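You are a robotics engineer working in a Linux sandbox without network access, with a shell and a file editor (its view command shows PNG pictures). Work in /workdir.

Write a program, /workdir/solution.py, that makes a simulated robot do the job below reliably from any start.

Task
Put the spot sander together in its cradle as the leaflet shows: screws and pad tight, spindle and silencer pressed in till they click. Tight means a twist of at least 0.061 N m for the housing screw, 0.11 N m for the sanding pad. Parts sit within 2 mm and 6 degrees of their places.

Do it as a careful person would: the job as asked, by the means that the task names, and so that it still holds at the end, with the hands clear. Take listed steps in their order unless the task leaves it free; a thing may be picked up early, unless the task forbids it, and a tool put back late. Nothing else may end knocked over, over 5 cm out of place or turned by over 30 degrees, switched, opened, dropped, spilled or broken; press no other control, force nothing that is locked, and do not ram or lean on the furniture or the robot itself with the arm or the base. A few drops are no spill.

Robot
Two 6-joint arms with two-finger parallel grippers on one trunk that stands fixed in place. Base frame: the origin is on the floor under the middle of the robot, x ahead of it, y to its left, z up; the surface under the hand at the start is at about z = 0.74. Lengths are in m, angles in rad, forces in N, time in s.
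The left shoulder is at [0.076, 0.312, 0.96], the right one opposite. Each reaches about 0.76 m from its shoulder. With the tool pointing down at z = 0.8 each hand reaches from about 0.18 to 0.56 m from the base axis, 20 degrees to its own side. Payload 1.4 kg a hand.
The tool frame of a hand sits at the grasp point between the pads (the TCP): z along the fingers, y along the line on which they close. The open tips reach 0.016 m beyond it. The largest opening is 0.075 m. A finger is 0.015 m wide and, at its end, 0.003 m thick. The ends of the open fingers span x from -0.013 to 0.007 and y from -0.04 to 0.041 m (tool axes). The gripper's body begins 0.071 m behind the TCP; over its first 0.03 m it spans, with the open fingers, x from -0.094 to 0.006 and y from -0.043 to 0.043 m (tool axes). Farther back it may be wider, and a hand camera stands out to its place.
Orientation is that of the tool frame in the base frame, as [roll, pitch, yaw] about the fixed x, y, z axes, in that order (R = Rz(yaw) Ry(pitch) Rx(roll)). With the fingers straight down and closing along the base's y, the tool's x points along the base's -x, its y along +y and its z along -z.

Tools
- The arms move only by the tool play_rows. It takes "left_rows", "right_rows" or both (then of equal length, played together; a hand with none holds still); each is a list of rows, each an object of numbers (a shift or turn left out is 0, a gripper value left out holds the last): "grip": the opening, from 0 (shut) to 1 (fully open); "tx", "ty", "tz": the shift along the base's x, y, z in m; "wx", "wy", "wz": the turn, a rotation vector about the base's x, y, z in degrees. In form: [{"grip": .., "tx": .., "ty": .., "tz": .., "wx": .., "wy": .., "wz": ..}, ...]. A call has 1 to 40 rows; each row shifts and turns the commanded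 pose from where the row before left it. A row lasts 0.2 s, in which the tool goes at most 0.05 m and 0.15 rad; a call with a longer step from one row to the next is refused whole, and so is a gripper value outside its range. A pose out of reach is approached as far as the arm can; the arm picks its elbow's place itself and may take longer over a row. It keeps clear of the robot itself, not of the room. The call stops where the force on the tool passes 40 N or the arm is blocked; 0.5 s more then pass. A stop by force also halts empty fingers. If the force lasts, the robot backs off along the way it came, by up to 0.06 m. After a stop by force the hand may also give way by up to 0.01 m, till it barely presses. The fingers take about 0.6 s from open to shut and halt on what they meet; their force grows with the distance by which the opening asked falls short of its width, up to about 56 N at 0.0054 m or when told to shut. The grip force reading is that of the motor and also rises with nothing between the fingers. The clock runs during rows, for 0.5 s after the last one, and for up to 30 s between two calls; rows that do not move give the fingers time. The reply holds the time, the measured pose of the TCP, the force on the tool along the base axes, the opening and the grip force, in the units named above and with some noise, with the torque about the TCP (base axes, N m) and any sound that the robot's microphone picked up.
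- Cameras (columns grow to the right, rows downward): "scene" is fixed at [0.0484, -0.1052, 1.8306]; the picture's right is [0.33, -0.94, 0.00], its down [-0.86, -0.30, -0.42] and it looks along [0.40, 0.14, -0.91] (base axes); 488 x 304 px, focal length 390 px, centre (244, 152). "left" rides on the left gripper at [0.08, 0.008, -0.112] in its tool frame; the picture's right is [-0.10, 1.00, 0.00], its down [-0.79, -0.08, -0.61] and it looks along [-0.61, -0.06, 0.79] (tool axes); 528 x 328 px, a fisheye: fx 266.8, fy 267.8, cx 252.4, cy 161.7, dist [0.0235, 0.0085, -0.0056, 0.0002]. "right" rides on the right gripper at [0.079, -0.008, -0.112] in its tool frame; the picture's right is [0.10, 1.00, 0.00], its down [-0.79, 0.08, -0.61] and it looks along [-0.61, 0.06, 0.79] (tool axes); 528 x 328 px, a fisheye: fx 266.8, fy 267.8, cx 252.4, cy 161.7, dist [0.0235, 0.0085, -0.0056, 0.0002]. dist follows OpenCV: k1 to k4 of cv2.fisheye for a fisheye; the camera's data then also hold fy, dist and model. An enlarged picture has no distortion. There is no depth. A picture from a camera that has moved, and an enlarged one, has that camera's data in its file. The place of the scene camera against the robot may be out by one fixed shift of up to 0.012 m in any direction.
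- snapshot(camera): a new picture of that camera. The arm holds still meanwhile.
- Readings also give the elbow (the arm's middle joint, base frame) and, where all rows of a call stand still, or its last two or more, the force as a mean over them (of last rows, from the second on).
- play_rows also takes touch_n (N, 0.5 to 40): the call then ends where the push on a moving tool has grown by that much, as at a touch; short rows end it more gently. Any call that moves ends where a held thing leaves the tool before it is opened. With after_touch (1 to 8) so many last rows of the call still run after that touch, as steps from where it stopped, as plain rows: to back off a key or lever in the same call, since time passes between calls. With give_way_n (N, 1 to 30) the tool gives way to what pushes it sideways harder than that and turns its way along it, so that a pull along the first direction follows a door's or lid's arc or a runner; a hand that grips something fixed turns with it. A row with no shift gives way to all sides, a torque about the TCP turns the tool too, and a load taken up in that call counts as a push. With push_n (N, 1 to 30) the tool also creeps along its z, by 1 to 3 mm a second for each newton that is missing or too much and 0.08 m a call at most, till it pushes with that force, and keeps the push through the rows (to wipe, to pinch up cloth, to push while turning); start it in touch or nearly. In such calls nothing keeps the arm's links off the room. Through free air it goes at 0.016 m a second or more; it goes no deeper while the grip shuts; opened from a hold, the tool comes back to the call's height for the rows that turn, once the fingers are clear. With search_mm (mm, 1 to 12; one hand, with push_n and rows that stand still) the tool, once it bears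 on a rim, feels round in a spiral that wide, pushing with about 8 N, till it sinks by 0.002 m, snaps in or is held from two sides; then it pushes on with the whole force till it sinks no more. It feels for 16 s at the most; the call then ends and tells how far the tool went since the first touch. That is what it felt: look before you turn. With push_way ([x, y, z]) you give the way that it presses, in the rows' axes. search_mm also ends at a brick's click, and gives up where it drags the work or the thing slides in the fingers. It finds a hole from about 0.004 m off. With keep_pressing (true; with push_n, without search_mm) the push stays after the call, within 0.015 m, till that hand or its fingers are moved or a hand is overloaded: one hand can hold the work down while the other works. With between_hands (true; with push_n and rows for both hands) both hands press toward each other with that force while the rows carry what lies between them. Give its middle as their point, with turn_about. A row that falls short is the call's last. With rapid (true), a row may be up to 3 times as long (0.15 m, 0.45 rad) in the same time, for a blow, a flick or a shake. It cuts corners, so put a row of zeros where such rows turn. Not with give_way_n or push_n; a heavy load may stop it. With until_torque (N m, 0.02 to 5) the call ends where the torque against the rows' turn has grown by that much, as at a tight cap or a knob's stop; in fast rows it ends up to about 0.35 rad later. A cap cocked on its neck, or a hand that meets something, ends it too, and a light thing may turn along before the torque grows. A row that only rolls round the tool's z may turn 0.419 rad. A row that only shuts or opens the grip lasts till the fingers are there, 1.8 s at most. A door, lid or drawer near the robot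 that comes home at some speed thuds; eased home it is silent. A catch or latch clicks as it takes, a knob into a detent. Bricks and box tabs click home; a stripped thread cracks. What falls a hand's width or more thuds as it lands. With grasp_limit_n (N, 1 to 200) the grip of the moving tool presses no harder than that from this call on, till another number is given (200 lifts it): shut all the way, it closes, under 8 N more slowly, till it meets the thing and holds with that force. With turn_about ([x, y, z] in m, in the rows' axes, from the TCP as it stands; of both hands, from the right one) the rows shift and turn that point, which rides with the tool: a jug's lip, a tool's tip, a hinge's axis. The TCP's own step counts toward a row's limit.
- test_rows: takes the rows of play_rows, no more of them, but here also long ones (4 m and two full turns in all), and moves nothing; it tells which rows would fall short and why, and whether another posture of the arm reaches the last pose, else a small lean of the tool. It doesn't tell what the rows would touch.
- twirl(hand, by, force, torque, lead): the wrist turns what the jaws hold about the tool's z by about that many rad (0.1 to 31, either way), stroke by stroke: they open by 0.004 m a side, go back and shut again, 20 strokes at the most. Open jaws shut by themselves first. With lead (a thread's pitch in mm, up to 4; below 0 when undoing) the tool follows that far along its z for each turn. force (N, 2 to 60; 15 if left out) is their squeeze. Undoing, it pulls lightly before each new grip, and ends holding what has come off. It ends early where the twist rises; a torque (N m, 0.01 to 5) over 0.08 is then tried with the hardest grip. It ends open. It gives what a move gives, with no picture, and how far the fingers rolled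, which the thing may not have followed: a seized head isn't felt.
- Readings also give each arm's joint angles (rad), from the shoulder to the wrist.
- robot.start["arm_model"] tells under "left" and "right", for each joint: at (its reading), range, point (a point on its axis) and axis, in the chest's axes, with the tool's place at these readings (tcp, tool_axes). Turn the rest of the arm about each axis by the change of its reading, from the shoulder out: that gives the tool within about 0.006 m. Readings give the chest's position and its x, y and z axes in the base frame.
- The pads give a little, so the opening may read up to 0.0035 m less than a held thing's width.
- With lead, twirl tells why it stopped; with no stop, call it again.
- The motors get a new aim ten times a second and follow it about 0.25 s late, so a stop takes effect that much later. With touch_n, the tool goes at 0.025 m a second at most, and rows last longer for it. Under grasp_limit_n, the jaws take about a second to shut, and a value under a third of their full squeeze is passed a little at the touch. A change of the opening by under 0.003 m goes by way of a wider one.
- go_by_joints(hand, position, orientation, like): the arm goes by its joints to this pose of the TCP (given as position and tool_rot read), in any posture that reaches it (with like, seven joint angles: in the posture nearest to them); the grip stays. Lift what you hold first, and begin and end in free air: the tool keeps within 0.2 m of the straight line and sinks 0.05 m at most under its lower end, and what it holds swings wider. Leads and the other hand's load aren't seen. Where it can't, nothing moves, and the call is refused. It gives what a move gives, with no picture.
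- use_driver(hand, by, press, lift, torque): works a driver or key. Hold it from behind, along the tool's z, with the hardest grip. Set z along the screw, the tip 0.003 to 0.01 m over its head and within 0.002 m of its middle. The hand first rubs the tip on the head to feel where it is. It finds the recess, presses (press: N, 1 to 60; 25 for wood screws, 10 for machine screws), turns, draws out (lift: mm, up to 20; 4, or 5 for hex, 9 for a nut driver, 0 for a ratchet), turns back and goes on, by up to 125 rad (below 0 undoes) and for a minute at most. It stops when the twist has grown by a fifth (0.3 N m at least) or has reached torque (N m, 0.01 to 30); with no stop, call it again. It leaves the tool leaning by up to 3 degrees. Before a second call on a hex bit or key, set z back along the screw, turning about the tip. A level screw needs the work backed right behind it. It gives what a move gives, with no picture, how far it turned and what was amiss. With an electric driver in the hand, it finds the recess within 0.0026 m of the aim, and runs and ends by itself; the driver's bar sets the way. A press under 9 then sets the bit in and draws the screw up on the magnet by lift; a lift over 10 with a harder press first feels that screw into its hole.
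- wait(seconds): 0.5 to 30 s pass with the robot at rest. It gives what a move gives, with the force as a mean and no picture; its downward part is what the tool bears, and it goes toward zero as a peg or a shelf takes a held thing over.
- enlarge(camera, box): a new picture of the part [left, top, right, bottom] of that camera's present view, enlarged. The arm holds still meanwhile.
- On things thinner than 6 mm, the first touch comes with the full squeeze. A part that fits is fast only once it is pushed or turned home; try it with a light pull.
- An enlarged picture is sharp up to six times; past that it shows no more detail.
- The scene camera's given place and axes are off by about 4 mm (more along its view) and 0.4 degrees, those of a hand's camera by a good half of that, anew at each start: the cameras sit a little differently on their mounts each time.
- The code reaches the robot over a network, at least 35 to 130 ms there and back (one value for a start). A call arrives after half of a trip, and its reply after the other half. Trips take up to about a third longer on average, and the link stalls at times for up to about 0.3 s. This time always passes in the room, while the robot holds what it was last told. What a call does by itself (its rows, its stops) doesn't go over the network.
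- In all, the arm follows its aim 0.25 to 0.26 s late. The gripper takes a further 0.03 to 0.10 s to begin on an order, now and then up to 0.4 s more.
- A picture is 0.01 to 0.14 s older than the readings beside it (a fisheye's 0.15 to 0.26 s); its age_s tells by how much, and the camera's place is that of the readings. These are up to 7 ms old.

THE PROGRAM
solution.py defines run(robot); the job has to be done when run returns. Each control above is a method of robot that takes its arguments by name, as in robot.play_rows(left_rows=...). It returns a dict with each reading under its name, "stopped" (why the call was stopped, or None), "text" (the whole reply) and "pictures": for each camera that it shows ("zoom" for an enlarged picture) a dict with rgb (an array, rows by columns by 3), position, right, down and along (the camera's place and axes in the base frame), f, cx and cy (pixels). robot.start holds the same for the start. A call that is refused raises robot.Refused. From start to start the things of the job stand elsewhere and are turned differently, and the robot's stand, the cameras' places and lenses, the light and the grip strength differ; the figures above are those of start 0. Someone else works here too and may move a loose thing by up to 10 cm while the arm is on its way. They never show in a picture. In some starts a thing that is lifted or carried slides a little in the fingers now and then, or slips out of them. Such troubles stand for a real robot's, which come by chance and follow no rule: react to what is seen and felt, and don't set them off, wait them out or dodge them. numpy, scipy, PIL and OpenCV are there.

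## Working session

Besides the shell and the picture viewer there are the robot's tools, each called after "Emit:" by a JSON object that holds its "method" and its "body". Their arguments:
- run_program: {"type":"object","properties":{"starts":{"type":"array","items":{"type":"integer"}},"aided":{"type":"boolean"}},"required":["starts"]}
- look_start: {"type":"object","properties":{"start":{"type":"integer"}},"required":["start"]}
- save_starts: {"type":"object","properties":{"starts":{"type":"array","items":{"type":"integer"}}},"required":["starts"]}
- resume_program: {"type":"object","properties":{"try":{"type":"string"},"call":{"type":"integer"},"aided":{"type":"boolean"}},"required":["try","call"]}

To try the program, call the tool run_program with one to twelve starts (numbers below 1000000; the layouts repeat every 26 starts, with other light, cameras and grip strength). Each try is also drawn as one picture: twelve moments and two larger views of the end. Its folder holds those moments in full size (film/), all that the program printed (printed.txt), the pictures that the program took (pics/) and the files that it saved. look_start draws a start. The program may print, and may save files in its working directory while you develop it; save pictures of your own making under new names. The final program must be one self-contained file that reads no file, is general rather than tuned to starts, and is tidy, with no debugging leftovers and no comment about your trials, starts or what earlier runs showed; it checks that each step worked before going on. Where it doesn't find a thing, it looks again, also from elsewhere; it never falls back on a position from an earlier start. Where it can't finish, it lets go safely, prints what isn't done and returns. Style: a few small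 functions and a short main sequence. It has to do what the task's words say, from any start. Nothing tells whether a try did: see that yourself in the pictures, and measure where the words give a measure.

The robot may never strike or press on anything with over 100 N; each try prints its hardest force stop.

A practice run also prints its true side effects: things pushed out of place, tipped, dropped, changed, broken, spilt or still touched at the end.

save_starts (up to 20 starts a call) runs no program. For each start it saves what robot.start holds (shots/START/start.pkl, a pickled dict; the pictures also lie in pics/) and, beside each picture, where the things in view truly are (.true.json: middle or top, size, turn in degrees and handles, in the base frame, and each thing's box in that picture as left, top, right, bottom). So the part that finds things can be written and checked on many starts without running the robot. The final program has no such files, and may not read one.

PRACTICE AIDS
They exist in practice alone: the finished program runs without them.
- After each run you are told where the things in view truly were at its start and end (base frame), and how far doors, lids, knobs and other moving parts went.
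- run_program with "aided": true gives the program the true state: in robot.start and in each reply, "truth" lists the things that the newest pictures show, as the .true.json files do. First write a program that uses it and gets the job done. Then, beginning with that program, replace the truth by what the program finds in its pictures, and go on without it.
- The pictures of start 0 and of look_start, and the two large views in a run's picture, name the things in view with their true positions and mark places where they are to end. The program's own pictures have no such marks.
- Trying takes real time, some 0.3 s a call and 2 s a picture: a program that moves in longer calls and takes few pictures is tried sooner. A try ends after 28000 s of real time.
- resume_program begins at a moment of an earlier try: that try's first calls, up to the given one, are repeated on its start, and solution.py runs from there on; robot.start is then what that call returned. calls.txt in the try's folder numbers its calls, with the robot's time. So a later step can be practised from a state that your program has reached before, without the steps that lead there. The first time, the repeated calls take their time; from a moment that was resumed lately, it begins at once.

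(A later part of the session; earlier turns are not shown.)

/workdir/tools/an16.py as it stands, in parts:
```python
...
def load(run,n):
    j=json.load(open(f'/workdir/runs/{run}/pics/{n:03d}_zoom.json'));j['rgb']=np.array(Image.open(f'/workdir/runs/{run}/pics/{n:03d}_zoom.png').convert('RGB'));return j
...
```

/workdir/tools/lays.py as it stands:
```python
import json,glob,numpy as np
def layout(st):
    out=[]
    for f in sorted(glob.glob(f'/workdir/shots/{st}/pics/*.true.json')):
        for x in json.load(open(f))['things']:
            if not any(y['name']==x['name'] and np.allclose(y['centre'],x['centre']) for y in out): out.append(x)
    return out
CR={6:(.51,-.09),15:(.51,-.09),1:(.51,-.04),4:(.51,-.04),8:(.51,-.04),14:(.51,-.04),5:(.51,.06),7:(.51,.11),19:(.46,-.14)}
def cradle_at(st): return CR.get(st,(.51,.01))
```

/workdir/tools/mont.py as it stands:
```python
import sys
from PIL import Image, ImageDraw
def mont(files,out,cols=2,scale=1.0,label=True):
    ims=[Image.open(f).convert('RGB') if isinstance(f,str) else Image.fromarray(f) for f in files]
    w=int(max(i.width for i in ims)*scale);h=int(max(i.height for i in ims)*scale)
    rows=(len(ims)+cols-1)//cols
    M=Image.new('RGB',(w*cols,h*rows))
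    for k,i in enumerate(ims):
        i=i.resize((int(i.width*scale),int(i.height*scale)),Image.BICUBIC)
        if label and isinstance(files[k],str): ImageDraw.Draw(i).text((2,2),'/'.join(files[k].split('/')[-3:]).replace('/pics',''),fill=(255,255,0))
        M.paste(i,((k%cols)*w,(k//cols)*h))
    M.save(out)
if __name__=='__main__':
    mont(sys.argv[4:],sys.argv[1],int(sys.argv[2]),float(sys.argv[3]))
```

Emit:
{"method": "run_program", "body": {"starts": [0,1,2,3,5,6,7,11,13,16,17,18], "aided": true}}

```text
start 0: the program ran to its end; ended at 1445 s after 775 calls; force stops 0; side effects: none; picture: runs/024_start0/film.png
truly, at the start (base frame, m): ball bearing middle [0.324, 0.17, 0.744], turned 142.0 degrees; ball bearing middle [0.562, -0.151, 0.744], turned -36.0 degrees; bronze end plate middle [0.512, 0.108, 0.744], turned -149.0 degrees; slotted rotor middle [0.586, 0.084, 0.751], turned -70.0 degrees; motor cylinder middle [0.67, 0.258, 0.75], turned -108.0 degrees; grey end plate middle [0.382, -0.239, 0.744], turned 5.0 degrees; motor housing middle [0.578, -0.467, 0.768], turned 14.0 degrees; housing screw middle [0.485, -0.19, 0.777], turned -90.0 degrees; housing screw middle [0.485, -0.222, 0.777], turned -90.0 degrees; housing screw middle [0.485, -0.254, 0.777], turned -90.0 degrees; sander spindle middle [0.351, -0.112, 0.754], turned 113.0 degrees; exhaust silencer middle [0.485, -0.292, 0.79], turned -90.0 degrees; sanding pad middle [0.59, -0.235, 0.789], turned -90.0 degrees; tee handle hex key middle [0.589, -0.333, 0.806], turned -90.0 degrees
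truly, at the end (base frame, m): ball bearing middle [0.511, 0.011, 0.779], turned 162.0 degrees; ball bearing middle [0.511, 0.011, 0.813], turned -15.0 degrees; bronze end plate middle [0.511, 0.011, 0.782], turned -90.0 degrees; slotted rotor middle [0.511, 0.011, 0.795], turned -18.0 degrees; grey end plate middle [0.511, 0.011, 0.81], turned -90.0 degrees; motor housing middle [0.511, 0.011, 0.806], turned -90.0 degrees; housing screw middle [0.511, 0.043, 0.799], turned -101.0 degrees; housing screw middle [0.482, -0.006, 0.799], turned -106.0 degrees; housing screw middle [0.539, -0.006, 0.799], turned -137.0 degrees; sander spindle middle [0.511, 0.011, 0.812], turned 17.0 degrees; exhaust silencer middle [0.511, -0.055, 0.783], turned -74.0 degrees; sanding pad middle [0.511, 0.011, 0.855], turned -66.0 degrees; tee handle hex key middle [0.589, -0.333, 0.806], turned -90.0 degrees

start 1: the program ran to its end; ended at 1521 s after 814 calls; force stops 0; side effects: none; picture: runs/024_start1/film.png
truly, at the start (base frame, m): ball bearing middle [0.318, -0.036, 0.744], turned 178.0 degrees; ball bearing middle [0.61, -0.177, 0.744], turned 131.0 degrees; bronze end plate middle [0.44, 0.127, 0.744], turned -71.0 degrees; slotted rotor middle [0.542, 0.079, 0.751], turned 165.0 degrees; motor cylinder middle [0.382, 0.037, 0.75], turned 103.0 degrees; grey end plate middle [0.334, -0.308, 0.744], turned -66.0 degrees; motor housing middle [0.386, -0.437, 0.768], turned -148.0 degrees; housing screw middle [0.485, -0.24, 0.777], turned -90.0 degrees; housing screw middle [0.485, -0.272, 0.777], turned -90.0 degrees; housing screw middle [0.485, -0.304, 0.777], turned -90.0 degrees; sander spindle middle [0.404, -0.309, 0.754], turned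 175.0 degrees; exhaust silencer middle [0.485, -0.342, 0.79], turned -90.0 degrees; sanding pad middle [0.59, -0.285, 0.789], turned -90.0 degrees; tee handle hex key middle [0.589, -0.383, 0.806], turned -90.0 degrees
truly, at the end (base frame, m): ball bearing middle [0.511, -0.04, 0.779], turned 140.0 degrees; ball bearing middle [0.511, -0.04, 0.813], turned 134.0 degrees; bronze end plate middle [0.511, -0.04, 0.782], turned -90.0 degrees; slotted rotor middle [0.511, -0.04, 0.795], turned 57.0 degrees; motor cylinder middle [0.511, -0.04, 0.796], turned -90.0 degrees; grey end plate middle [0.511, -0.04, 0.81], turned -90.0 degrees; motor housing middle [0.511, -0.04, 0.806], turned -90.0 degrees; housing screw middle [0.511, -0.007, 0.799], turned -104.0 degrees; housing screw middle [0.482, -0.056, 0.799], turned -102.0 degrees; housing screw middle [0.539, -0.056, 0.799], turned -122.0 degrees; sander spindle middle [0.511, -0.04, 0.812], turned 41.0 degrees; exhaust silencer middle [0.511, -0.106, 0.783], turned -73.0 degrees; sanding pad middle [0.511, -0.04, 0.855], turned -61.0 degrees; tee handle hex key middle [0.589, -0.383, 0.806], turned -90.0 degrees; sander head middle [0.511, -0.079, 0.782], turned -90.0 degrees

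start 2: the program ran to its end; ended at 23 s after 15 calls; force stops 0; side effects: none; picture: runs/024_start2/film.png
truly, at the start (base frame, m): ball bearing middle [0.384, 0.149, 0.744], turned 22.0 degrees; ball bearing middle [0.322, 0.05, 0.744], turned 34.0 degrees; bronze end plate middle [0.403, 0.0, 0.744], turned -16.0 degrees; slotted rotor middle [0.466, 0.149, 0.751], turned 128.0 degrees; motor cylinder middle [0.456, 0.368, 0.75], turned -48.0 degrees; rotor vane middle [0.57, 0.318, 0.757], turned 0.0 degrees; rotor vane middle [0.57, 0.284, 0.757], turned 0.0 degrees; grey end plate middle [0.552, -0.167, 0.744], turned -174.0 degrees; motor housing middle [0.426, -0.434, 0.768], turned 37.0 degrees; housing screw middle [0.485, -0.19, 0.777], turned -90.0 degrees; housing screw middle [0.485, -0.222, 0.777], turned -90.0 degrees; housing screw middle [0.485, -0.254, 0.777], turned -90.0 degrees; sander spindle middle [0.574, -0.38, 0.754], turned 58.0 degrees; exhaust silencer middle [0.485, -0.292, 0.79], turned -90.0 degrees; sanding pad middle [0.59, -0.235, 0.789], turned -90.0 degrees; sander head middle [0.51, -0.029, 0.782], turned -90.0 degrees
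truly, at the end (base frame, m): ball bearing middle [0.384, 0.149, 0.744], turned 22.0 degrees; ball bearing middle [0.322, 0.05, 0.744], turned 34.0 degrees; bronze end plate middle [0.403, 0.0, 0.744], turned -16.0 degrees; slotted rotor middle [0.466, 0.149, 0.751], turned 128.0 degrees; motor cylinder middle [0.456, 0.368, 0.75], turned -48.0 degrees; rotor vane middle [0.57, 0.318, 0.757], turned 0.0 degrees; rotor vane middle [0.57, 0.284, 0.757], turned 0.0 degrees; rotor vane middle [0.57, 0.25, 0.757], turned 0.0 degrees; rotor vane middle [0.57, 0.216, 0.757], turned 0.0 degrees; rotor vane middle [0.57, 0.182, 0.757], turned 0.0 degrees; grey end plate middle [0.552, -0.167, 0.744], turned -174.0 degrees; motor housing middle [0.426, -0.434, 0.768], turned 37.0 degrees; housing screw middle [0.485, -0.19, 0.777], turned -90.0 degrees; housing screw middle [0.485, -0.222, 0.777], turned -90.0 degrees; housing screw middle [0.485, -0.254, 0.777], turned -90.0 degrees; sander spindle middle [0.574, -0.38, 0.754], turned 58.0 degrees
failed: 0 the cradle is out of sight

start 3: the program ran to its end; ended at 1475 s after 825 calls; force stops 0; side effects: none; picture: runs/024_start3/film.png
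truly, at the start (base frame, m): ball bearing middle [0.4, 0.205, 0.744], turned -166.0 degrees; ball bearing middle [0.564, -0.148, 0.744], turned 95.0 degrees; bronze end plate middle [0.616, 0.037, 0.744], turned -45.0 degrees; slotted rotor middle [0.666, 0.262, 0.751], turned 34.0 degrees; motor cylinder middle [0.397, 0.04, 0.75], turned 126.0 degrees; grey end plate middle [0.346, -0.063, 0.744], turned 153.0 degrees; motor housing middle [0.404, -0.375, 0.768], turned -102.0 degrees; housing screw middle [0.485, -0.19, 0.777], turned -90.0 degrees; housing screw middle [0.485, -0.222, 0.777], turned -90.0 degrees; housing screw middle [0.485, -0.254, 0.777], turned -90.0 degrees; sander spindle middle [0.375, -0.206, 0.754], turned -162.0 degrees; exhaust silencer middle [0.485, -0.292, 0.79], turned -90.0 degrees; sanding pad middle [0.59, -0.235, 0.789], turned -90.0 degrees; tee handle hex key middle [0.589, -0.333, 0.806], turned -90.0 degrees
truly, at the end (base frame, m): ball bearing middle [0.51, 0.009, 0.813], turned -168.0 degrees; ball bearing middle [0.51, 0.01, 0.779], turned 75.0 degrees; bronze end plate middle [0.51, 0.009, 0.782], turned -90.0 degrees; motor cylinder middle [0.51, 0.009, 0.796], turned -90.0 degrees; grey end plate middle [0.51, 0.009, 0.81], turned -90.0 degrees; motor housing middle [0.51, 0.009, 0.806], turned -90.0 degrees; housing screw middle [0.51, 0.042, 0.799], turned -101.0 degrees; housing screw middle [0.482, -0.007, 0.799], turned -100.0 degrees; housing screw middle [0.539, -0.007, 0.799], turned -94.0 degrees; sander spindle middle [0.51, 0.009, 0.812], turned 112.0 degrees; exhaust silencer middle [0.511, -0.057, 0.783], turned -73.0 degrees; sanding pad middle [0.51, 0.009, 0.855], turned -62.0 degrees; tee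 handle hex key middle [0.589, -0.333, 0.806], turned -90.0 degrees; sander head middle [0.51, -0.03, 0.782], turned -90.0 degrees

start 5: the program ran to its end; ended at 1715 s after 908 calls; force stops 0; side effects: none; picture: runs/024_start5/film.png
truly, at the start (base frame, m): ball bearing middle [0.464, 0.328, 0.744], turned 63.0 degrees; ball bearing middle [0.361, -0.436, 0.744], turned -169.0 degrees; bronze end plate middle [0.653, 0.313, 0.744], turned 147.0 degrees; slotted rotor middle [0.573, 0.154, 0.751], turned -93.0 degrees; motor cylinder middle [0.393, 0.212, 0.75], turned -26.0 degrees; rotor vane middle [0.57, 0.368, 0.757], turned 0.0 degrees; rotor vane middle [0.57, 0.334, 0.757], turned 0.0 degrees; grey end plate middle [0.335, 0.033, 0.744], turned 105.0 degrees; motor housing middle [0.608, -0.391, 0.768], turned -102.0 degrees; housing screw middle [0.485, -0.14, 0.777], turned -90.0 degrees; housing screw middle [0.485, -0.172, 0.777], turned -90.0 degrees; housing screw middle [0.485, -0.204, 0.777], turned -90.0 degrees; sander spindle middle [0.378, -0.278, 0.754], turned 148.0 degrees; exhaust silencer middle [0.485, -0.242, 0.79], turned -90.0 degrees; sanding pad middle [0.59, -0.185, 0.789], turned -90.0 degrees; tee handle hex key middle [0.589, -0.283, 0.806], turned -90.0 degrees
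truly, at the end (base frame, m): ball bearing middle [0.51, 0.059, 0.813], turned -106.0 degrees; bronze end plate middle [0.51, 0.059, 0.782], turned -89.0 degrees; motor cylinder middle [0.51, 0.059, 0.796], turned -89.0 degrees; grey end plate middle [0.51, 0.059, 0.81], turned -89.0 degrees; motor housing middle [0.51, 0.059, 0.806], turned -90.0 degrees; housing screw middle [0.51, 0.092, 0.799], turned -101.0 degrees; housing screw middle [0.482, 0.042, 0.799], turned 178.0 degrees; housing screw middle [0.539, 0.043, 0.799], turned -129.0 degrees; sander spindle middle [0.51, 0.059, 0.812], turned 116.0 degrees; exhaust silencer middle [0.51, -0.007, 0.783], turned -30.0 degrees; sanding pad middle [0.51, 0.059, 0.855], turned -65.0 degrees; tee handle hex key middle [0.589, -0.283, 0.806], turned -90.0 degrees; sander head middle [0.51, 0.02, 0.782], turned -90.0 degrees

start 6: the program ran to its end; ended at 1688 s after 907 calls; force stops 0; side effects: none; picture: runs/024_start6/film.png
truly, at the start (base frame, m): ball bearing middle [0.307, -0.05, 0.744], turned 9.0 degrees; ball bearing middle [0.369, 0.117, 0.744], turned 178.0 degrees; bronze end plate middle [0.62, 0.051, 0.744], turned 0.0 degrees; slotted rotor middle [0.599, -0.164, 0.751], turned 111.0 degrees; motor cylinder middle [0.445, 0.167, 0.75], turned 27.0 degrees; grey end plate middle [0.399, -0.277, 0.744], turned 62.0 degrees; motor housing middle [0.381, -0.534, 0.768], turned -76.0 degrees; housing screw middle [0.485, -0.29, 0.777], turned -90.0 degrees; housing screw middle [0.485, -0.322, 0.777], turned -90.0 degrees; housing screw middle [0.485, -0.354, 0.777], turned -90.0 degrees; sander spindle middle [0.322, -0.427, 0.754], turned -42.0 degrees; exhaust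 silencer middle [0.485, -0.392, 0.79], turned -90.0 degrees; sanding pad middle [0.59, -0.335, 0.789], turned -90.0 degrees; tee handle hex key middle [0.589, -0.433, 0.806], turned -90.0 degrees
truly, at the end (base frame, m): ball bearing middle [0.511, -0.09, 0.779], turned -30.0 degrees; ball bearing middle [0.511, -0.09, 0.813], turned 148.0 degrees; bronze end plate middle [0.511, -0.09, 0.782], turned -90.0 degrees; slotted rotor middle [0.51, -0.09, 0.795], turned -24.0 degrees; motor cylinder middle [0.511, -0.09, 0.796], turned -90.0 degrees; grey end plate middle [0.511, -0.09, 0.81], turned -90.0 degrees; motor housing middle [0.511, -0.09, 0.806], turned -90.0 degrees; housing screw middle [0.511, -0.057, 0.799], turned -144.0 degrees; housing screw middle [0.482, -0.107, 0.799], turned -105.0 degrees; housing screw middle [0.539, -0.107, 0.799], turned -113.0 degrees; sander spindle middle [0.511, -0.09, 0.812], turned 33.0 degrees; exhaust silencer middle [0.511, -0.156, 0.783], turned -123.0 degrees; sanding pad middle [0.511, -0.09, 0.855], turned -61.0 degrees; tee handle hex key middle [0.589, -0.433, 0.806], turned -90.0 degrees; sander head middle [0.511, -0.129, 0.782], turned -90.0 degrees

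start 7: the program ran to its end; ended at 2352 s after 1421 calls; force stops 1, the hardest at 40 N; side effects: none; picture: runs/024_start7/film.png
truly, at the start (base frame, m): ball bearing middle [0.485, 0.455, 0.744], turned -178.0 degrees; ball bearing middle [0.629, 0.029, 0.744], turned 109.0 degrees; bronze end plate middle [0.35, 0.357, 0.744], turned 141.0 degrees; slotted rotor middle [0.306, 0.251, 0.751], turned -91.0 degrees; motor cylinder middle [0.413, -0.003, 0.75], turned -115.0 degrees; rotor vane middle [0.57, 0.418, 0.757], turned 0.0 degrees; grey end plate middle [0.295, 0.043, 0.744], turned -138.0 degrees; motor housing middle [0.369, -0.179, 0.768], turned 78.0 degrees; housing screw middle [0.485, -0.09, 0.777], turned -90.0 degrees; housing screw middle [0.485, -0.122, 0.777], turned -90.0 degrees; housing screw middle [0.485, -0.154, 0.777], turned -90.0 degrees; sander spindle middle [0.606, -0.068, 0.754], turned -149.0 degrees; exhaust silencer middle [0.485, -0.192, 0.79], turned -90.0 degrees; sanding pad middle [0.59, -0.135, 0.789], turned -90.0 degrees; tee handle hex key middle [0.589, -0.233, 0.806], turned -90.0 degrees
truly, at the end (base frame, m): ball bearing middle [0.511, 0.11, 0.779], turned 169.0 degrees; ball bearing middle [0.511, 0.109, 0.813], turned 135.0 degrees; bronze end plate middle [0.511, 0.109, 0.782], turned -91.0 degrees; slotted rotor middle [0.511, 0.11, 0.795], turned -16.0 degrees; motor cylinder middle [0.511, 0.109, 0.796], turned -91.0 degrees; grey end plate middle [0.511, 0.109, 0.81], turned -91.0 degrees; motor housing middle [0.51, 0.109, 0.806], turned -91.0 degrees; housing screw middle [0.511, 0.142, 0.803], turned -9.0 degrees; housing screw middle [0.341, -0.095, 0.743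], turned -52.0 degrees; housing screw middle [0.539, 0.093, 0.799], turned -122.0 degrees; sander spindle middle [0.319, 0.287, 0.754], turned 43.0 degrees; exhaust silencer middle [0.485, -0.192, 0.79], turned -90.0 degrees; sanding pad middle [0.59, -0.135, 0.789], turned -90.0 degrees; tee handle hex key middle [0.589, -0.233, 0.806], turned -90.0 degrees; sander head middle [0.51, 0.071, 0.782], turned -91.0 degrees
failed: 14 the right arm does not get there
failed: 16 the left arm was stopped on its way
failed: 17 the screw is not where it was
failed: 19 the left arm does not get there

start 11: the program ran to its end; ended at 1726 s after 942 calls; force stops 0; side effects: none; picture: runs/024_start11/film.png
truly, at the start (base frame, m): ball bearing middle [0.482, 0.117, 0.744], turned 22.0 degrees; ball bearing middle [0.324, 0.126, 0.744], turned -35.0 degrees; bronze end plate middle [0.364, -0.006, 0.744], turned 112.0 degrees; slotted rotor middle [0.467, 0.341, 0.751], turned 130.0 degrees; motor cylinder middle [0.748, 0.265, 0.75], turned -165.0 degrees; grey end plate middle [0.6, -0.055, 0.744], turned -75.0 degrees; motor housing middle [0.379, -0.413, 0.768], turned -71.0 degrees; housing screw middle [0.485, -0.19, 0.777], turned -90.0 degrees; housing screw middle [0.485, -0.222, 0.777], turned -90.0 degrees; housing screw middle [0.485, -0.254, 0.777], turned -90.0 degrees; sander spindle middle [0.347, -0.303, 0.754], turned -171.0 degrees; exhaust silencer middle [0.485, -0.292, 0.79], turned -90.0 degrees; sanding pad middle [0.59, -0.235, 0.789], turned -90.0 degrees; tee handle hex key middle [0.589, -0.333, 0.806], turned -90.0 degrees
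truly, at the end (base frame, m): ball bearing middle [0.51, 0.01, 0.813], turned -21.0 degrees; ball bearing middle [0.511, 0.01, 0.779], turned -96.0 degrees; bronze end plate middle [0.511, 0.01, 0.782], turned -90.0 degrees; slotted rotor middle [0.51, 0.01, 0.795], turned -163.0 degrees; motor cylinder middle [0.511, 0.01, 0.796], turned -90.0 degrees; grey end plate middle [0.51, 0.01, 0.81], turned -90.0 degrees; motor housing middle [0.511, 0.009, 0.806], turned -90.0 degrees; housing screw middle [0.511, 0.043, 0.799], turned -142.0 degrees; housing screw middle [0.482, -0.007, 0.799], turned -96.0 degrees; housing screw middle [0.539, -0.007, 0.799], turned -170.0 degrees; sander spindle middle [0.511, 0.01, 0.812], turned 176.0 degrees; exhaust silencer middle [0.511, -0.056, 0.783], turned -87.0 degrees; sanding pad middle [0.511, 0.01, 0.855], turned -58.0 degrees; tee handle hex key middle [0.589, -0.333, 0.806], turned -90.0 degrees; sander head middle [0.511, -0.029, 0.782], turned -90.0 degrees

start 13: the program ran to its end; ended at 1467 s after 788 calls; force stops 0; side effects: none; picture: runs/024_start13/film.png
truly, at the start (base frame, m): ball bearing middle [0.523, 0.126, 0.744], turned -64.0 degrees; ball bearing middle [0.375, -0.364, 0.744], turned -46.0 degrees; bronze end plate middle [0.433, 0.284, 0.744], turned 82.0 degrees; slotted rotor middle [0.625, 0.328, 0.751], turned -135.0 degrees; motor cylinder middle [0.438, 0.138, 0.75], turned 89.0 degrees; grey end plate middle [0.399, -0.237, 0.744], turned 45.0 degrees; motor housing middle [0.371, -0.458, 0.768], turned -91.0 degrees; housing screw middle [0.485, -0.19, 0.777], turned -90.0 degrees; housing screw middle [0.485, -0.222, 0.777], turned -90.0 degrees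; housing screw middle [0.485, -0.254, 0.777], turned -90.0 degrees; sander spindle middle [0.6, -0.105, 0.754], turned -42.0 degrees; exhaust silencer middle [0.485, -0.292, 0.79], turned -90.0 degrees; sanding pad middle [0.59, -0.235, 0.789], turned -90.0 degrees; sander head middle [0.51, -0.029, 0.782], turned -90.0 degrees; tee handle hex key middle [0.589, -0.333, 0.806], turned -90.0 degrees
truly, at the end (base frame, m): ball bearing middle [0.511, 0.01, 0.779], turned -52.0 degrees; ball bearing middle [0.511, 0.01, 0.813], turned -11.0 degrees; bronze end plate middle [0.511, 0.01, 0.782], turned -90.0 degrees; slotted rotor middle [0.511, 0.01, 0.795], turned 125.0 degrees; motor cylinder middle [0.511, 0.01, 0.796], turned -90.0 degrees; grey end plate middle [0.511, 0.01, 0.81], turned -90.0 degrees; motor housing middle [0.511, 0.01, 0.806], turned -90.0 degrees; housing screw middle [0.511, 0.043, 0.799], turned -115.0 degrees; housing screw middle [0.482, -0.007, 0.799], turned -113.0 degrees; housing screw middle [0.539, -0.007, 0.799], turned -111.0 degrees; sander spindle middle [0.511, 0.01, 0.812], turned 43.0 degrees; exhaust silencer middle [0.511, -0.056, 0.783], turned -82.0 degrees; sanding pad middle [0.511, 0.01, 0.855], turned -62.0 degrees; tee handle hex key middle [0.589, -0.333, 0.806], turned -90.0 degrees

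start 16: the program ran to its end; ended at 1398 s after 758 calls; force stops 0; side effects: motor spindle is still touched; picture: runs/024_start16/film.png
truly, at the start (base frame, m): ball bearing middle [0.325, 0.034, 0.744], turned 20.0 degrees; ball bearing middle [0.401, -0.061, 0.744], turned -14.0 degrees; bronze end plate middle [0.522, 0.419, 0.744], turned 25.0 degrees; slotted rotor middle [0.627, -0.024, 0.751], turned -145.0 degrees; motor cylinder middle [0.493, 0.261, 0.75], turned -173.0 degrees; grey end plate middle [0.334, -0.277, 0.744], turned 129.0 degrees; motor housing middle [0.346, -0.146, 0.768], turned -118.0 degrees; housing screw middle [0.485, -0.19, 0.777], turned -90.0 degrees; housing screw middle [0.485, -0.222, 0.777], turned -90.0 degrees; housing screw middle [0.485, -0.254, 0.777], turned -90.0 degrees; sander spindle middle [0.526, -0.125, 0.754], turned -62.0 degrees; exhaust silencer middle [0.485, -0.292, 0.79], turned -90.0 degrees; sanding pad middle [0.59, -0.235, 0.789], turned -90.0 degrees; tee handle hex key middle [0.589, -0.333, 0.806], turned -90.0 degrees
truly, at the end (base frame, m): ball bearing middle [0.51, 0.01, 0.779], turned -36.0 degrees; ball bearing middle [0.51, 0.01, 0.813], turned -1.0 degrees; bronze end plate middle [0.51, 0.01, 0.782], turned -91.0 degrees; slotted rotor middle [0.511, 0.01, 0.795], turned -20.0 degrees; grey end plate middle [0.511, 0.01, 0.81], turned -91.0 degrees; motor housing middle [0.511, 0.01, 0.806], turned -91.0 degrees; housing screw middle [0.511, 0.043, 0.799], turned -96.0 degrees; housing screw middle [0.482, -0.006, 0.799], turned -104.0 degrees; housing screw middle [0.539, -0.007, 0.799], turned -150.0 degrees; sander spindle middle [0.275, 0.338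, 0.911], turned 91.0 degrees; exhaust silencer middle [0.485, -0.292, 0.79], turned -90.0 degrees; sanding pad middle [0.59, -0.235, 0.789], turned -90.0 degrees; tee handle hex key middle [0.589, -0.333, 0.806], turned -90.0 degrees; sander head middle [0.51, -0.029, 0.782], turned -91.0 degrees
failed: 19 the left arm does not get there

start 17: the program ran to its end; ended at 2003 s after 1129 calls; force stops 0; side effects: none; picture: runs/024_start17/film.png
truly, at the start (base frame, m): ball bearing middle [0.35, -0.007, 0.744], turned 176.0 degrees; ball bearing middle [0.414, 0.212, 0.744], turned 19.0 degrees; bronze end plate middle [0.361, 0.293, 0.744], turned 49.0 degrees; slotted rotor middle [0.476, 0.125, 0.751], turned 37.0 degrees; motor cylinder middle [0.331, 0.067, 0.75], turned 7.0 degrees; rotor vane middle [0.57, 0.318, 0.757], turned 0.0 degrees; rotor vane middle [0.57, 0.284, 0.757], turned 0.0 degrees; grey end plate middle [0.418, 0.047, 0.744], turned 81.0 degrees; motor housing middle [0.549, -0.486, 0.768], turned 65.0 degrees; housing screw middle [0.485, -0.19, 0.777], turned -90.0 degrees; housing screw middle [0.485, -0.222, 0.777], turned -90.0 degrees; housing screw middle [0.485, -0.254, 0.777], turned -90.0 degrees; sander spindle middle [0.387, -0.237, 0.754], turned 176.0 degrees; exhaust silencer middle [0.485, -0.292, 0.79], turned -90.0 degrees; sanding pad middle [0.59, -0.235, 0.789], turned -90.0 degrees; sander head middle [0.51, -0.029, 0.782], turned -90.0 degrees
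truly, at the end (base frame, m): ball bearing middle [0.511, 0.009, 0.813], turned -165.0 degrees; ball bearing middle [0.511, 0.009, 0.779], turned 39.0 degrees; bronze end plate middle [0.511, 0.009, 0.782], turned -90.0 degrees; slotted rotor middle [0.511, 0.009, 0.795], turned 127.0 degrees; motor cylinder middle [0.511, 0.009, 0.796], turned -90.0 degrees; grey end plate middle [0.511, 0.009, 0.81], turned -90.0 degrees; motor housing middle [0.511, 0.009, 0.806], turned -90.0 degrees; housing screw middle [0.511, 0.042, 0.799], turned -101.0 degrees; housing screw middle [0.482, -0.007, 0.799], turned -112.0 degrees; housing screw middle [0.539, -0.007, 0.799], turned -128.0 degrees; sander spindle middle [0.51, 0.01, 0.812], turned 170.0 degrees; exhaust silencer middle [0.51, -0.056, 0.783], turned -144.0 degrees; sanding pad middle [0.51, 0.01, 0.855], turned -63.0 degrees; tee handle hex key middle [0.589, -0.333, 0.806], turned -90.0 degrees; sander head middle [0.51, -0.029, 0.782], turned -90.0 degrees
failed: 22 the fingers miss the pad

start 18: the program ran to its end; ended at 1795 s after 921 calls; force stops 1, the hardest at 40 N; side effects: none; picture: runs/024_start18/film.png
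truly, at the start (base frame, m): ball bearing middle [0.414, -0.045, 0.744], turned 75.0 degrees; ball bearing middle [0.456, -0.467, 0.744], turned 69.0 degrees; bronze end plate middle [0.601, 0.064, 0.744], turned -102.0 degrees; slotted rotor middle [0.318, 0.151, 0.751], turned 0.0 degrees; motor cylinder middle [0.437, 0.268, 0.75], turned -22.0 degrees; rotor vane middle [0.57, 0.318, 0.757], turned 0.0 degrees; rotor vane middle [0.57, 0.284, 0.757], turned 0.0 degrees; rotor vane middle [0.57, 0.25, 0.757], turned 0.0 degrees; rotor vane middle [0.57, 0.216, 0.757], turned 0.0 degrees; rotor vane middle [0.57, 0.182, 0.757], turned 0.0 degrees; grey end plate middle [0.389, -0.292, 0.744], turned -157.0 degrees; motor housing middle [0.348, -0.448, 0.768], turned 167.0 degrees; housing screw middle [0.485, -0.19, 0.777], turned -90.0 degrees; housing screw middle [0.485, -0.222, 0.777], turned -90.0 degrees; housing screw middle [0.485, -0.254, 0.777], turned -90.0 degrees; sander spindle middle [0.398, -0.135, 0.754], turned -123.0 degrees
truly, at the end (base frame, m): ball bearing middle [0.511, 0.01, 0.779], turned 111.0 degrees; ball bearing middle [0.51, 0.01, 0.813], turned 133.0 degrees; bronze end plate middle [0.51, 0.01, 0.782], turned -91.0 degrees; slotted rotor middle [0.511, 0.01, 0.795], turned 124.0 degrees; motor cylinder middle [0.51, 0.01, 0.796], turned -91.0 degrees; grey end plate middle [0.51, 0.01, 0.81], turned -91.0 degrees; motor housing middle [0.511, 0.01, 0.806], turned -90.0 degrees; housing screw middle [0.51, 0.043, 0.799], turned -133.0 degrees; housing screw middle [0.482, -0.007, 0.799], turned -99.0 degrees; housing screw middle [0.539, -0.007, 0.799], turned -119.0 degrees; sander spindle middle [0.51, 0.01, 0.812],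 turned 109.0 degrees; exhaust silencer middle [0.511, -0.056, 0.783], turned -74.0 degrees; sanding pad middle [0.51, 0.01, 0.855], turned -66.0 degrees; tee handle hex key middle [0.589, -0.333, 0.806], turned -90.0 degrees
```

```bash
cd /workdir
cat runs/024_start2/log.txt | cut -c1-220; for s in 0 1 3 5 6 7 11 13 16 17 18; do echo "--- $s"; grep -h 'TROUBLE\|FAILED\|END' runs/024_start$s/log.txt | cut -c1-120 | uniq -f1 -c; done
```

```text
0 ===== 0 finding the parts
1    see CRADLE 0.37 824 [-7.7 13.7 2.2 -0.5 -1.5 -0.1]
1    see CRADLE 0.36 824 [12.7 -6.8 2.4 0.3 -0.1 -5.1]
1    see CRADLE 0.44 807 [0.0 -15.8 1.8 2.1 0.5 1.9]
1    see CRADLE 0.33 820 [1.4 -16.6 1.1 0.6 0.2 0.6]
1 cradle 0.44 [-63.7 141.9 -0.0 0.0 0.0 1.9]
1 leaflet 0.36 [212.5 -22.0 0.0 0.0 0.0 -15.0]
7    see CRADLE 0.27 778 [38.0 -37.2 32.9 -3.3 -0.3 -2.0]
7    see CRADLE 0.35 207 [75.4 -13.4 87.5 2.2 14.7 -4.2]
8    see CRADLE 0.36 781 [30.5 -33.5 38.6 -3.5 -1.6 -4.0]
11    see CRADLE 0.19 778 [60.3 11.3 33.4 1.0 -2.2 1.0]
11    see CRADLE 0.33 494 [85.2 -111.2 -10.5 -0.6 -2.2 0.5]
12    see CRADLE 0.26 781 [62.7 13.6 32.5 2.5 -4.4 1.4]
12    see CRADLE 0.33 776 [73.5 -115.6 -1.3 4.8 3.8 0.6]
12 FAILED 0 the cradle is out of sight 
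15 END real 39 cpu 3 sim 22.5
--- 0
      1 775 END real 3993 cpu 111 sim 1445.3
--- 1
      1 314 TROUBLE the grey plate is not where it was
      1 814 END real 4094 cpu 123 sim 1521.0
--- 3
      1 294 TROUBLE the vane slipped out of the fingers
      1 384 TROUBLE the fingers missed the second bearing
      1 825 END real 3631 cpu 111 sim 1474.6
--- 5
      1 69 TROUBLE the bronze plate is not where it was
      5 480 TROUBLE the screw does not stand in its thread
      3 749 TROUBLE the right arm does not get there
      1 908 END real 4133 cpu 177 sim 1715.2
--- 6
      1 382 TROUBLE the second bearing does not go in
      1 907 END real 4954 cpu 128 sim 1687.7
--- 7
      2 595 TROUBLE the screw does not go in
      3 738 TROUBLE the right arm does not get there
      1 746 FAILED 14 the right arm does not get there 
      5 795 TROUBLE the left arm was stopped on its way
      1 855 FAILED 16 the left arm was stopped on its way 
     30 863 TROUBLE the screw is not where it was
      1 1175 FAILED 17 the screw is not where it was 
      1 1338 TROUBLE the spindle does not go in
      1 1367 TROUBLE the left arm does not get there
      1 1372 TROUBLE the left arm was stopped on its way
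      2 1401 TROUBLE the left arm does not get there
      1 1407 FAILED 19 the left arm does not get there 
      1 1421 END real 5277 cpu 235 sim 2352.2
--- 11
      1 432 TROUBLE the second bearing does not go in
      1 942 END real 4707 cpu 140 sim 1725.6
--- 13
      1 788 END real 3922 cpu 117 sim 1467.2
--- 16
      1 699 TROUBLE the spindle is not where it was
      4 732 TROUBLE the left arm does not get there
      1 748 FAILED 19 the left arm does not get there 
      1 758 END real 3615 cpu 152 sim 1398.2
--- 17
      2 370 TROUBLE the second bearing does not go in
      1 660 TROUBLE the fingers miss the screw
      1 669 TROUBLE the screw is not where it was
      1 748 TROUBLE the fingers miss the screw
      3 1071 TROUBLE the fingers miss the pad
      1 1120 FAILED 22 the fingers miss the pad 
      1 1129 END real 5800 cpu 161 sim 2003.3
--- 18
      1 142 TROUBLE the first bearing does not go in
      1 374 TROUBLE the grey plate is not where it was
      1 759 TROUBLE the screw does not stand in its thread
      1 921 END real 4862 cpu 124 sim 1794.9
```

```bash
cd /workdir && ls runs/024_start2 runs/024_start2/pics | head -50; grep -h ' cradle \| leaflet ' runs/02[1-4]_*/log.txt | awk '$2=="cradle"{printf "%s ", $3}'; echo; python3 tools/mont.py v/a.png 2 1 runs/024_start2/o0001_CRADLE.jpg runs/024_start0/o0001_CRADLE.jpg; head -6 runs/024_start0/log.txt; sed -n 1,216p src/d_vision.py
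```

```text
runs/024_start2:
calls.txt
data.pkl
film
film.png
log.txt
o0001_CRADLE.jpg
o0003_fingers.jpg
o0005_fingers.jpg
o0007_CRADLE.jpg
o0008_CRADLE.jpg
o0011_CRADLE.jpg
o0012_CRADLE.jpg
pics
printed.txt
solution.py

runs/024_start2/pics:
000_left.json
000_left.png
000_right.json
000_right.png
000_scene.json
000_scene.png
001_zoom.json
001_zoom.png
003_zoom.json
003_zoom.png
006_zoom.json
006_zoom.png
008_zoom.json
008_zoom.png
009_zoom.json
009_zoom.png
013_zoom.json
013_zoom.png
014_zoom.json
014_zoom.png
0.83 0.84 0.81 0.85 0.86 0.84 0.82 0.87 0.83 0.84 0.84 0.85 0.77 0.86 0.84 0.83 0.86 0.82 0.84 0.87 0.83 0.84 0.85 0.84 0.86 0.84 0.83 0.86 0.82 0.84 0.87 0.77 0.83 0.84 0.84 0.84 0.85 0.51 0.85 0.44 0.83 0.37 0.49 0.84 0.87 
0 ===== 0 finding the parts
1    see CRADLE 0.39 917 [-2.6 -1.3 0.3 -0.1 0.2 -5.4]
1    see CRADLE 0.37 904 [-0.2 -3.1 -0.1 -0.3 0.5 4.3]
1    see CRADLE 0.37 911 [3.8 1.0 -0.7 0.3 1.0 1.3]
1 cradle 0.83 [13.9 11.8 0.0 0.0 0.0 0.2]
1 leaflet 0.4 [168.5 -53.0 0.0 0.0 0.0 -0.9]


# ---------------------------------------------------------------- fitting shapes to pictures

def camera_pose(picture):
    axes = np.array([picture['right'], picture['down'], picture['along']]).T
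    return pose(picture['position'], Rotation.from_matrix(axes).as_matrix())


def hidden_from(eye, points, blockers):
    hidden = np.zeros(len(points), bool)
    for shape, T, grow in blockers if len(points) else ():
        own, own_eye = carry(inv(T), points), carry(inv(T), eye)
        rays = own_eye - own
        nearest = own + rays * np.clip(((shape.middle - own) * rays).sum(1) / (rays * rays).sum(1), 0, 1)[:, None]
        near = np.linalg.norm(nearest - shape.middle, axis=1) < np.linalg.norm(shape.high - shape.low) / 2 + 2 * abs(grow)
        near &= ~hidden
        if near.any():
            hidden[near] = shape.hides(own[near], own_eye, grow)
    return hidden


class View:
    """An undistorted picture, its camera's pose, and what blocks its sight as (shape, pose, margin)."""

    def __init__(self, picture, T=None):
        self.rgb, self.f = picture['rgb'], picture['f']
        self.centre = np.array([picture['cx'], picture['cy']]) - 0.5
        self.T = camera_pose(picture) if T is None else T
        self.size = np.array(self.rgb.shape[1::-1])
        self.tone = cv2.GaussianBlur(np.log(self.rgb.astype(np.float32) + 25), (0, 0), 0.7)
        self.blockers = []

    def by_redness(self):
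        """The same view, with edges only where something red meets something else."""
        view = View(dict(rgb=self.rgb, f=self.f, cx=self.centre[0] + 0.5, cy=self.centre[1] + 0.5), self.T)
        view.tone, view.blockers = self.tone[..., [0, 0, 0]] - self.tone[..., [1, 1, 1]], self.blockers
        return view

    def shift(self, change):
        self.T = change @ self.T
        self.blockers = [(shape, change @ T, grow) for shape, T, grow in self.blockers]

    def pixels(self, points):
        p = carry(inv(self.T), points)
        return p[..., :2] / np.maximum(p[..., 2:], 1e-3) * self.f + self.centre

    def rays(self, pixels):
        p = (np.asarray(pixels, float) - self.centre) / self.f
        return np.concatenate([p, np.ones_like(p[..., :1])], -1) @ self.T[:3, :3].T

    def inside(self, pixels, margin):
        return ((pixels > margin) & (pixels < self.size - 1 - margin)).all(-1)

    def blocked(self, points, blockers):
        return hidden_from(self.T[:3, 3], points, blockers)

    def edges(self, group, T, margin=3):
        """The edge samples of a group of (shape, pose) at T that this view should show, in T's frame."""
        placed = [(shape, T @ at, -0.12 * MM) for shape, at in group]
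        found = []
        for shape, at in group:
            P, D, dark = shape.outline(carry(inv(T @ at), self.T[:3, 3]))
            found.append(np.stack([carry(at, P), D @ at[:3, :3].T, dark @ at[:3, :3].T], 1))
        found = np.vstack(found)
        found = found[self.inside(self.pixels(carry(T, found[:, 0])), margin)]
        return found[~self.blocked(carry(T, found[:, 0]), placed + self.blockers)]

    def project(self, samples, T):
        """Pixels of edge samples, their normals (toward the dark side, if known) and whether that is known."""
        X = carry(T, samples[:, 0])
        uv = self.pixels(X)
        along = unit(self.pixels(X + 1e-4 * samples[:, 1] @ T[:3, :3].T) - uv)
        normal = np.c_[-along[:, 1], along[:, 0]]
        side = np.sign(((self.pixels(X + 1e-4 * samples[:, 2] @ T[:3, :3].T) - uv) * normal).sum(1).round(9))
        return uv, normal * np.where(side == 0, 1, side)[:, None], side != 0

    def sample(self, image, pixels):
        pixels = pixels.astype(np.float32)
        return cv2.remap(image, pixels[..., 0], pixels[..., 1], cv2.INTER_LINEAR, borderMode=cv2.BORDER_REPLICATE)

    def nearest_edges(self, uv, normal, signed, reach):
        """For each sample, the offset along its normal of the likeliest edge, and that edge's clarity (0 to 1)."""
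        steps = np.arange(-np.ceil(reach) - 2, np.ceil(reach) + 3)
        line = uv[:, None] + steps[:, None] * normal[:, None]
        along = np.c_[normal[:, 1], -normal[:, 0]][:, None]
        tone = sum(self.sample(self.tone, line + k * along) for k in (-1.5, 0, 1.5)) / 3
        slope = tone[:, 2:] - tone[:, :-2]
        strength = np.linalg.norm(slope, axis=2)
        strength *= ~(signed[:, None] & (slope.sum(2) > 0))
        left, mid, right = strength[:, :-2], strength[:, 1:-1], strength[:, 2:]
        offset = steps[2:-2] + 0.5 * (left - right) / np.minimum(left - 2 * mid + right, -1e-6)
        clarity = np.where((mid >= left) & (mid > right) & (mid > FAINT_EDGE), mid / (mid + CLEAR_EDGE), 0)
        best = (clarity * np.exp(-0.7 * np.minimum(offset / reach, 9) ** 2)).argmax(1)[:, None]
        clarity = np.take_along_axis(clarity, best, 1)[:, 0]
        return np.where(clarity > 0, np.take_along_axis(offset, best, 1)[:, 0], 99), clarity

    def edge_maps(self):
        """How clearly an edge runs through each pixel, for eight directions, at half size."""
        if not hasattr(self, 'maps'):
            half = cv2.resize(self.tone, None, fx=0.5, fy=0.5, interpolation=cv2.INTER_AREA)
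            gx, gy = cv2.Sobel(half, -1, 1, 0) / 4, cv2.Sobel(half, -1, 0, 1) / 4
            whole = np.sqrt((gx ** 2 + gy ** 2).sum(2)) + 1e-6
            self.maps = []
            for a in np.arange(8) * np.pi / 8:
                part = np.linalg.norm(gx * np.cos(a) + gy * np.sin(a), axis=2).astype(np.float32)
                clarity = cv2.GaussianBlur((part / whole) ** 6 * whole ** 2 / (whole ** 2 + 0.02), (0, 0), 0.8)
                self.maps.append(np.pad(clarity, BORDER, constant_values=0.15))
        return self.maps


FAINT_EDGE, CLEAR_EDGE, BORDER = 0.035, 0.12, 200


def best_shifts(view, group, T, reach, count=1):
    """The shifts in the picture, up to reach pixels, that lay most of the group's edges on edges, each after its score."""
    reach = min(reach, 260)
    samples = view.edges(group, T, -reach / 2)
    if len(samples) < 10:
        return [(0, np.zeros(2))]
    uv, normal, _ = view.project(samples[::1 + len(samples) // 500], T)
    r, maps = int(reach / 2) + 1, view.edge_maps()
    bins = np.round(np.arctan2(normal[:, 1], normal[:, 0]) * 8 / np.pi).astype(int) % 8
    score = np.zeros((2 * r + 1, 2 * r + 1), np.float32)
    for (x, y), k in zip(np.round(uv / 2 - 0.25).astype(int) + BORDER, bins):
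        score += maps[k][y - r:y + r + 1, x - r:x + r + 1]
    peaks = np.argwhere(score == cv2.dilate(score, np.ones((7, 7))))
    peaks = peaks[np.argsort(-score[tuple(peaks.T)])[:count]]
    return [(score[y, x] / len(uv), 2.0 * np.array([x - r, y - r])) for y, x in peaks]


def swung(view, T, shift):
    """T turned about the camera so that it moves by that shift in the picture."""
    eye = view.T[:3, 3]
    at = np.clip(view.pixels(T[:3, 3]), 0, view.size)
    a, b = unit(view.rays([at, at + shift]))
    R = rot(np.cross(a, b))
    return pose(eye + R @ (T[:3, 3] - eye), R @ T[:3, :3])


def doubt(shift, turn):
    """The covariance of a pose that is known to so many mm and degrees."""
    return np.diag(np.r_[np.broadcast_to(shift, 3) * MM, np.broadcast_to(turn, 3) * DEG] ** 2)


Fit = namedtuple('Fit', 'T cov match count')


def fit(views, group, T, cov, reaches=(8, 5, 3, 2), prior=None):
    """Refines the pose of a group of shapes on the edges in the views. match is the share of edges found.

    A seventh unknown, the group's size, keeps a small thing's distance from being trusted too much.
    """
    prior, stiffness = T if prior is None else prior, block_diag(np.linalg.inv(cov), 1)
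    H, hits = stiffness, np.zeros(0)
    size = max((shape.high - shape.low)[:2].min() for shape, _ in group)
    for k, reach in enumerate(reaches):
        if k in (0, len(reaches) - 2):
            seen = [(view, view.edges(group, T)) for view in views]
            seen = [(view, samples) for view, samples in seen if len(samples) > 3]
        if not seen:
            break
        rows, offsets, clarity = [], [], []
        for view, samples in seen:
            uv, normal, signed = view.project(samples, T)
            offset, clear = view.nearest_edges(uv, normal, signed, reach)
            X = carry(T, samples[:, 0])
            p = carry(inv(view.T), X)
            pull = np.c_[normal, -(normal * p[:, :2]).sum(1) / p[:, 2]] * view.f / p[:, 2:] @ view.T[:3, :3].T
            rows.append(np.c_[pull, np.cross(X - T[:3, 3], pull)])
            offsets.append(offset)
            clarity.append(clear)
        J, offset, clarity = np.vstack(rows), np.concatenate(offsets), np.concatenate(clarity)
        J = np.c_[J, J[:, :3] @ (T[:3, 3] - views[0].T[:3, 3]) * SIZE_NOISE / size]
        d, home = np.zeros(7), np.r_[gap(T, prior), 0]
        for width in (1.0, 0.6, 0.4, 0.35):
            w = clarity / (1 + ((offset - J @ d) / (width * reach)) ** 2) ** 2 / EDGE_NOISE ** 2
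            H = J.T @ (J * w[:, None]) + stiffness
            d = np.linalg.solve(H, J.T @ (w * offset) + stiffness @ home)
        hits = np.exp(-0.5 * (offset - J @ d) ** 2) * np.minimum(clarity * 2, 1)
        T = nudged(T, d[:6])
    return Fit(T, np.linalg.inv(H)[:6, :6], hits.sum() / max(len(hits), 12), len(hits))


EDGE_NOISE, SIZE_NOISE = 1.5, 0.12 * MM


def best_turn(view, group, T, period):
    """T turned about its own z to where the group's holes, slots and marks show best."""
    def score(turned):
        samples = marks[~view.blocked(carry(turned, marks[:, 0]), view.blockers)]
        if len(samples) == 0:
            return 0
        offset, clarity = view.nearest_edges(*view.project(samples, turned), 4)
        return (clarity * np.exp(-0.5 * (offset / 2.5) ** 2)).sum() / (len(samples) + 0.2 * len(marks))
    shape = group[0][0]
    marks = np.stack([shape.points, shape.tangents, shape.dark], 1)
    marks = marks[shape.dark.any(1) & (np.hypot(*shape.points[:, :2].T) > 7.5 * MM)]
    return max((T @ flat(yaw=a) for a in np.arange(0, period, 1.5 * DEG)), key=score)


def search(view, group, T, cov, reach, period=0, enough=0.8):
    """The best fit of a group within reach (m) of T, at any turn if it has a period."""
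    best, plain = None, view
    if group[0][0] is VANE:
        view = view.by_redness()
    for _, shift in best_shifts(view, group, T, reach * view.f / np.linalg.norm(T[:3, 3] - view.T[:3, 3]), 6):
        start = pose(swung(view, T, shift)[:3, 3], T[:3, :3])
        found = fit([view], group, start, cov, (12, 8, 5, 3, 2), T)
        for _ in range(2 if period else 0):
            found = fit([view], group, best_turn(view, group, found.T, period), cov, (8, 5, 3, 2))
        if best is None or found.match > best.match:
            best = found
        if best.match > enough:
            break
    return best if view is plain else best._replace(T=fit([plain], group, best.T, doubt(0.3, 0.3), (3, 2)).T)
```

View /workdir/v/a.png

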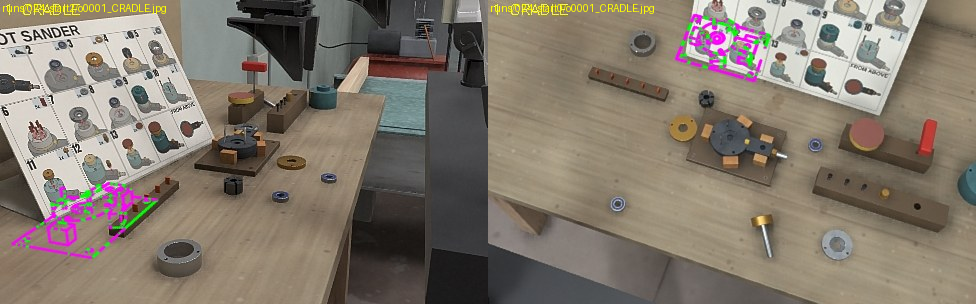

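```bash
cd /workdir && grep ' cradle 0' runs/02[1-4]_*/log.txt | awk '$3<0.7' | cut -c1-140; for s in 6 11 16 17 18 13; do grep -H ' cradle 0\| leaflet 0' runs/024_start$s/log.txt | cut -c1-110; done; python3 - <<'E'
import json,numpy as np
for s in range(20):
    j=json.load(open(f'/workdir/shots/{s}/pics/000_scene.json'))
    print(s,np.round(j['position'],2),np.round(j['along'],2),round(j['f']),end=' | ')
    if s%2: print()
E
cat tools/sim.py | head -60; ls runs/02[1-4]_*/pics/001_zoom.png | wc -l
```

```text
runs/024_start17/log.txt:1 cradle 0.51 [12.8 62.0 -0.0 0.0 0.0 0.4]
runs/024_start2/log.txt:1 cradle 0.44 [-63.7 141.9 -0.0 0.0 0.0 1.9]
runs/024_start5/log.txt:1 cradle 0.37 [109.8 347.0 -0.0 0.0 0.0 -1.3]
runs/024_start5/log.txt:6 cradle 0.49 [8.0 49.5 -0.0 0.0 0.0 -0.4]
runs/024_start6/log.txt:1 cradle 0.84 [7.3 -77.2 0.0 0.0 0.0 -0.4]
runs/024_start6/log.txt:1 leaflet 0.26 [169.0 -50.0 0.0 0.0 0.0 -3.0]
runs/024_start11/log.txt:1 cradle 0.84 [18.6 14.3 0.0 0.0 0.0 0.2]
runs/024_start11/log.txt:1 leaflet 0.31 [153.0 -37.5 0.0 0.0 0.0 -1.4]
runs/024_start16/log.txt:1 cradle 0.85 [4.1 5.4 0.0 0.0 0.0 -0.1]
runs/024_start16/log.txt:1 leaflet 0.39 [175.0 109.5 0.0 0.0 0.0 3.0]
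runs/024_start17/log.txt:1 cradle 0.51 [12.8 62.0 -0.0 0.0 0.0 0.4]
runs/024_start17/log.txt:1 leaflet 0.33 [162.5 97.0 0.0 0.0 0.0 -10.6]
runs/024_start18/log.txt:1 cradle 0.85 [3.6 13.7 0.0 0.0 0.0 -0.1]
runs/024_start18/log.txt:1 leaflet 0.38 [187.5 106.0 0.0 0.0 0.0 -2.3]
runs/024_start13/log.txt:1 cradle 0.84 [12.4 5.6 -0.0 0.0 0.0 0.3]
runs/024_start13/log.txt:1 leaflet 0.38 [156.5 -34.5 0.0 0.0 0.0 1.4]
0 [ 0.05 -0.11  1.83] [ 0.4   0.14 -0.91] 390 | 1 [0.03 0.37 1.68] [ 0.38 -0.47 -0.79] 418 | 
2 [0.2  0.87 1.1 ] [ 0.28 -0.92 -0.28] 397 | 3 [ 0.14 -0.1   1.81] [ 0.23  0.14 -0.96] 326 | 
4 [0.1  0.44 1.69] [ 0.34 -0.46 -0.82] 418 | 5 [0.13 0.91 1.09] [ 0.36 -0.9  -0.26] 418 | 
6 [ 0.17 -0.02  1.87] [ 0.2  -0.04 -0.98] 359 | 7 [0.19 0.94 1.15] [ 0.27 -0.91 -0.33] 397 | 
8 [0.21 0.27 1.76] [ 0.22 -0.28 -0.94] 396 | 9 [0.32 0.93 1.17] [ 0.18 -0.93 -0.33] 418 | 
10 [ 0.06 -0.06  1.81] [ 0.38  0.09 -0.92] 369 | 11 [0.1  0.42 1.7 ] [ 0.3  -0.34 -0.89] 314 | 
12 [0.16 0.8  1.2 ] [ 0.36 -0.85 -0.39] 386 | 13 [0.21 0.64 1.58] [ 0.27 -0.63 -0.72] 418 | 
14 [-0.09  0.04  2.15] [ 0.35 -0.09 -0.93] 418 | 15 [ 0.21 -0.05  1.87] [ 0.22 -0.02 -0.97] 375 | 
16 [0.   0.03 2.18] [ 0.33 -0.06 -0.94] 418 | 17 [0.29 0.83 1.15] [ 0.19 -0.92 -0.35] 382 | 
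18 [ 0.07 -0.03  1.81] [ 0.37  0.03 -0.93] 360 | 19 [-0.07 -0.89  1.13] [ 0.54  0.77 -0.35] 418 | 
exec(open('/workdir/tools/lib.py').read())
from lays import *
class Fake:
    def __init__(s,st): s.start=pickle.load(open(f'/workdir/shots/{st}/start.pkl','rb'))
def fake_bench(st):
    C=np.array([*cradle_at(st),.74]);b=Bench(Fake(st));b.centre_on(C-AHEAD);k=0
    for r,t in zip(b.racks,((60,240),(-25,-300),(80,-290))): r.place=at(*t,0)
    find_leaflet(b)
    nm={'bronze end plate':b.bronze,'slotted rotor':b.rotor,'motor cylinder':b.cylinder,'grey end plate':b.grey,'motor housing':b.housing}
    for x in layout(st):
        p=np.array(x['centre'])-C
        if x['name'] in nm: nm[x['name']].place=flat(p[0],p[1],0,(x['yaw']+(0 if 'rotor' in x['name'] else 90))*DEG)
        if x['name']=='ball bearing': b.bearings[k].place=flat(p[0],p[1]);k+=1
        if x['name']=='sander spindle': b.spindle.place=flat(*p,(x['yaw']-90)*DEG)@pose(R=rot((0,76.2*DEG,0)))@flat(0,0,-.038)
    return b
VERBOSE=False
def fp(T): return fmt(gap(I4,T))
def log(*a): print(*a)
def lean_of(T): return np.arcsin(-T[2,0])/DEG
def head_of(T): return np.arctan2(-T[0,1],T[1,1])/DEG
44
```

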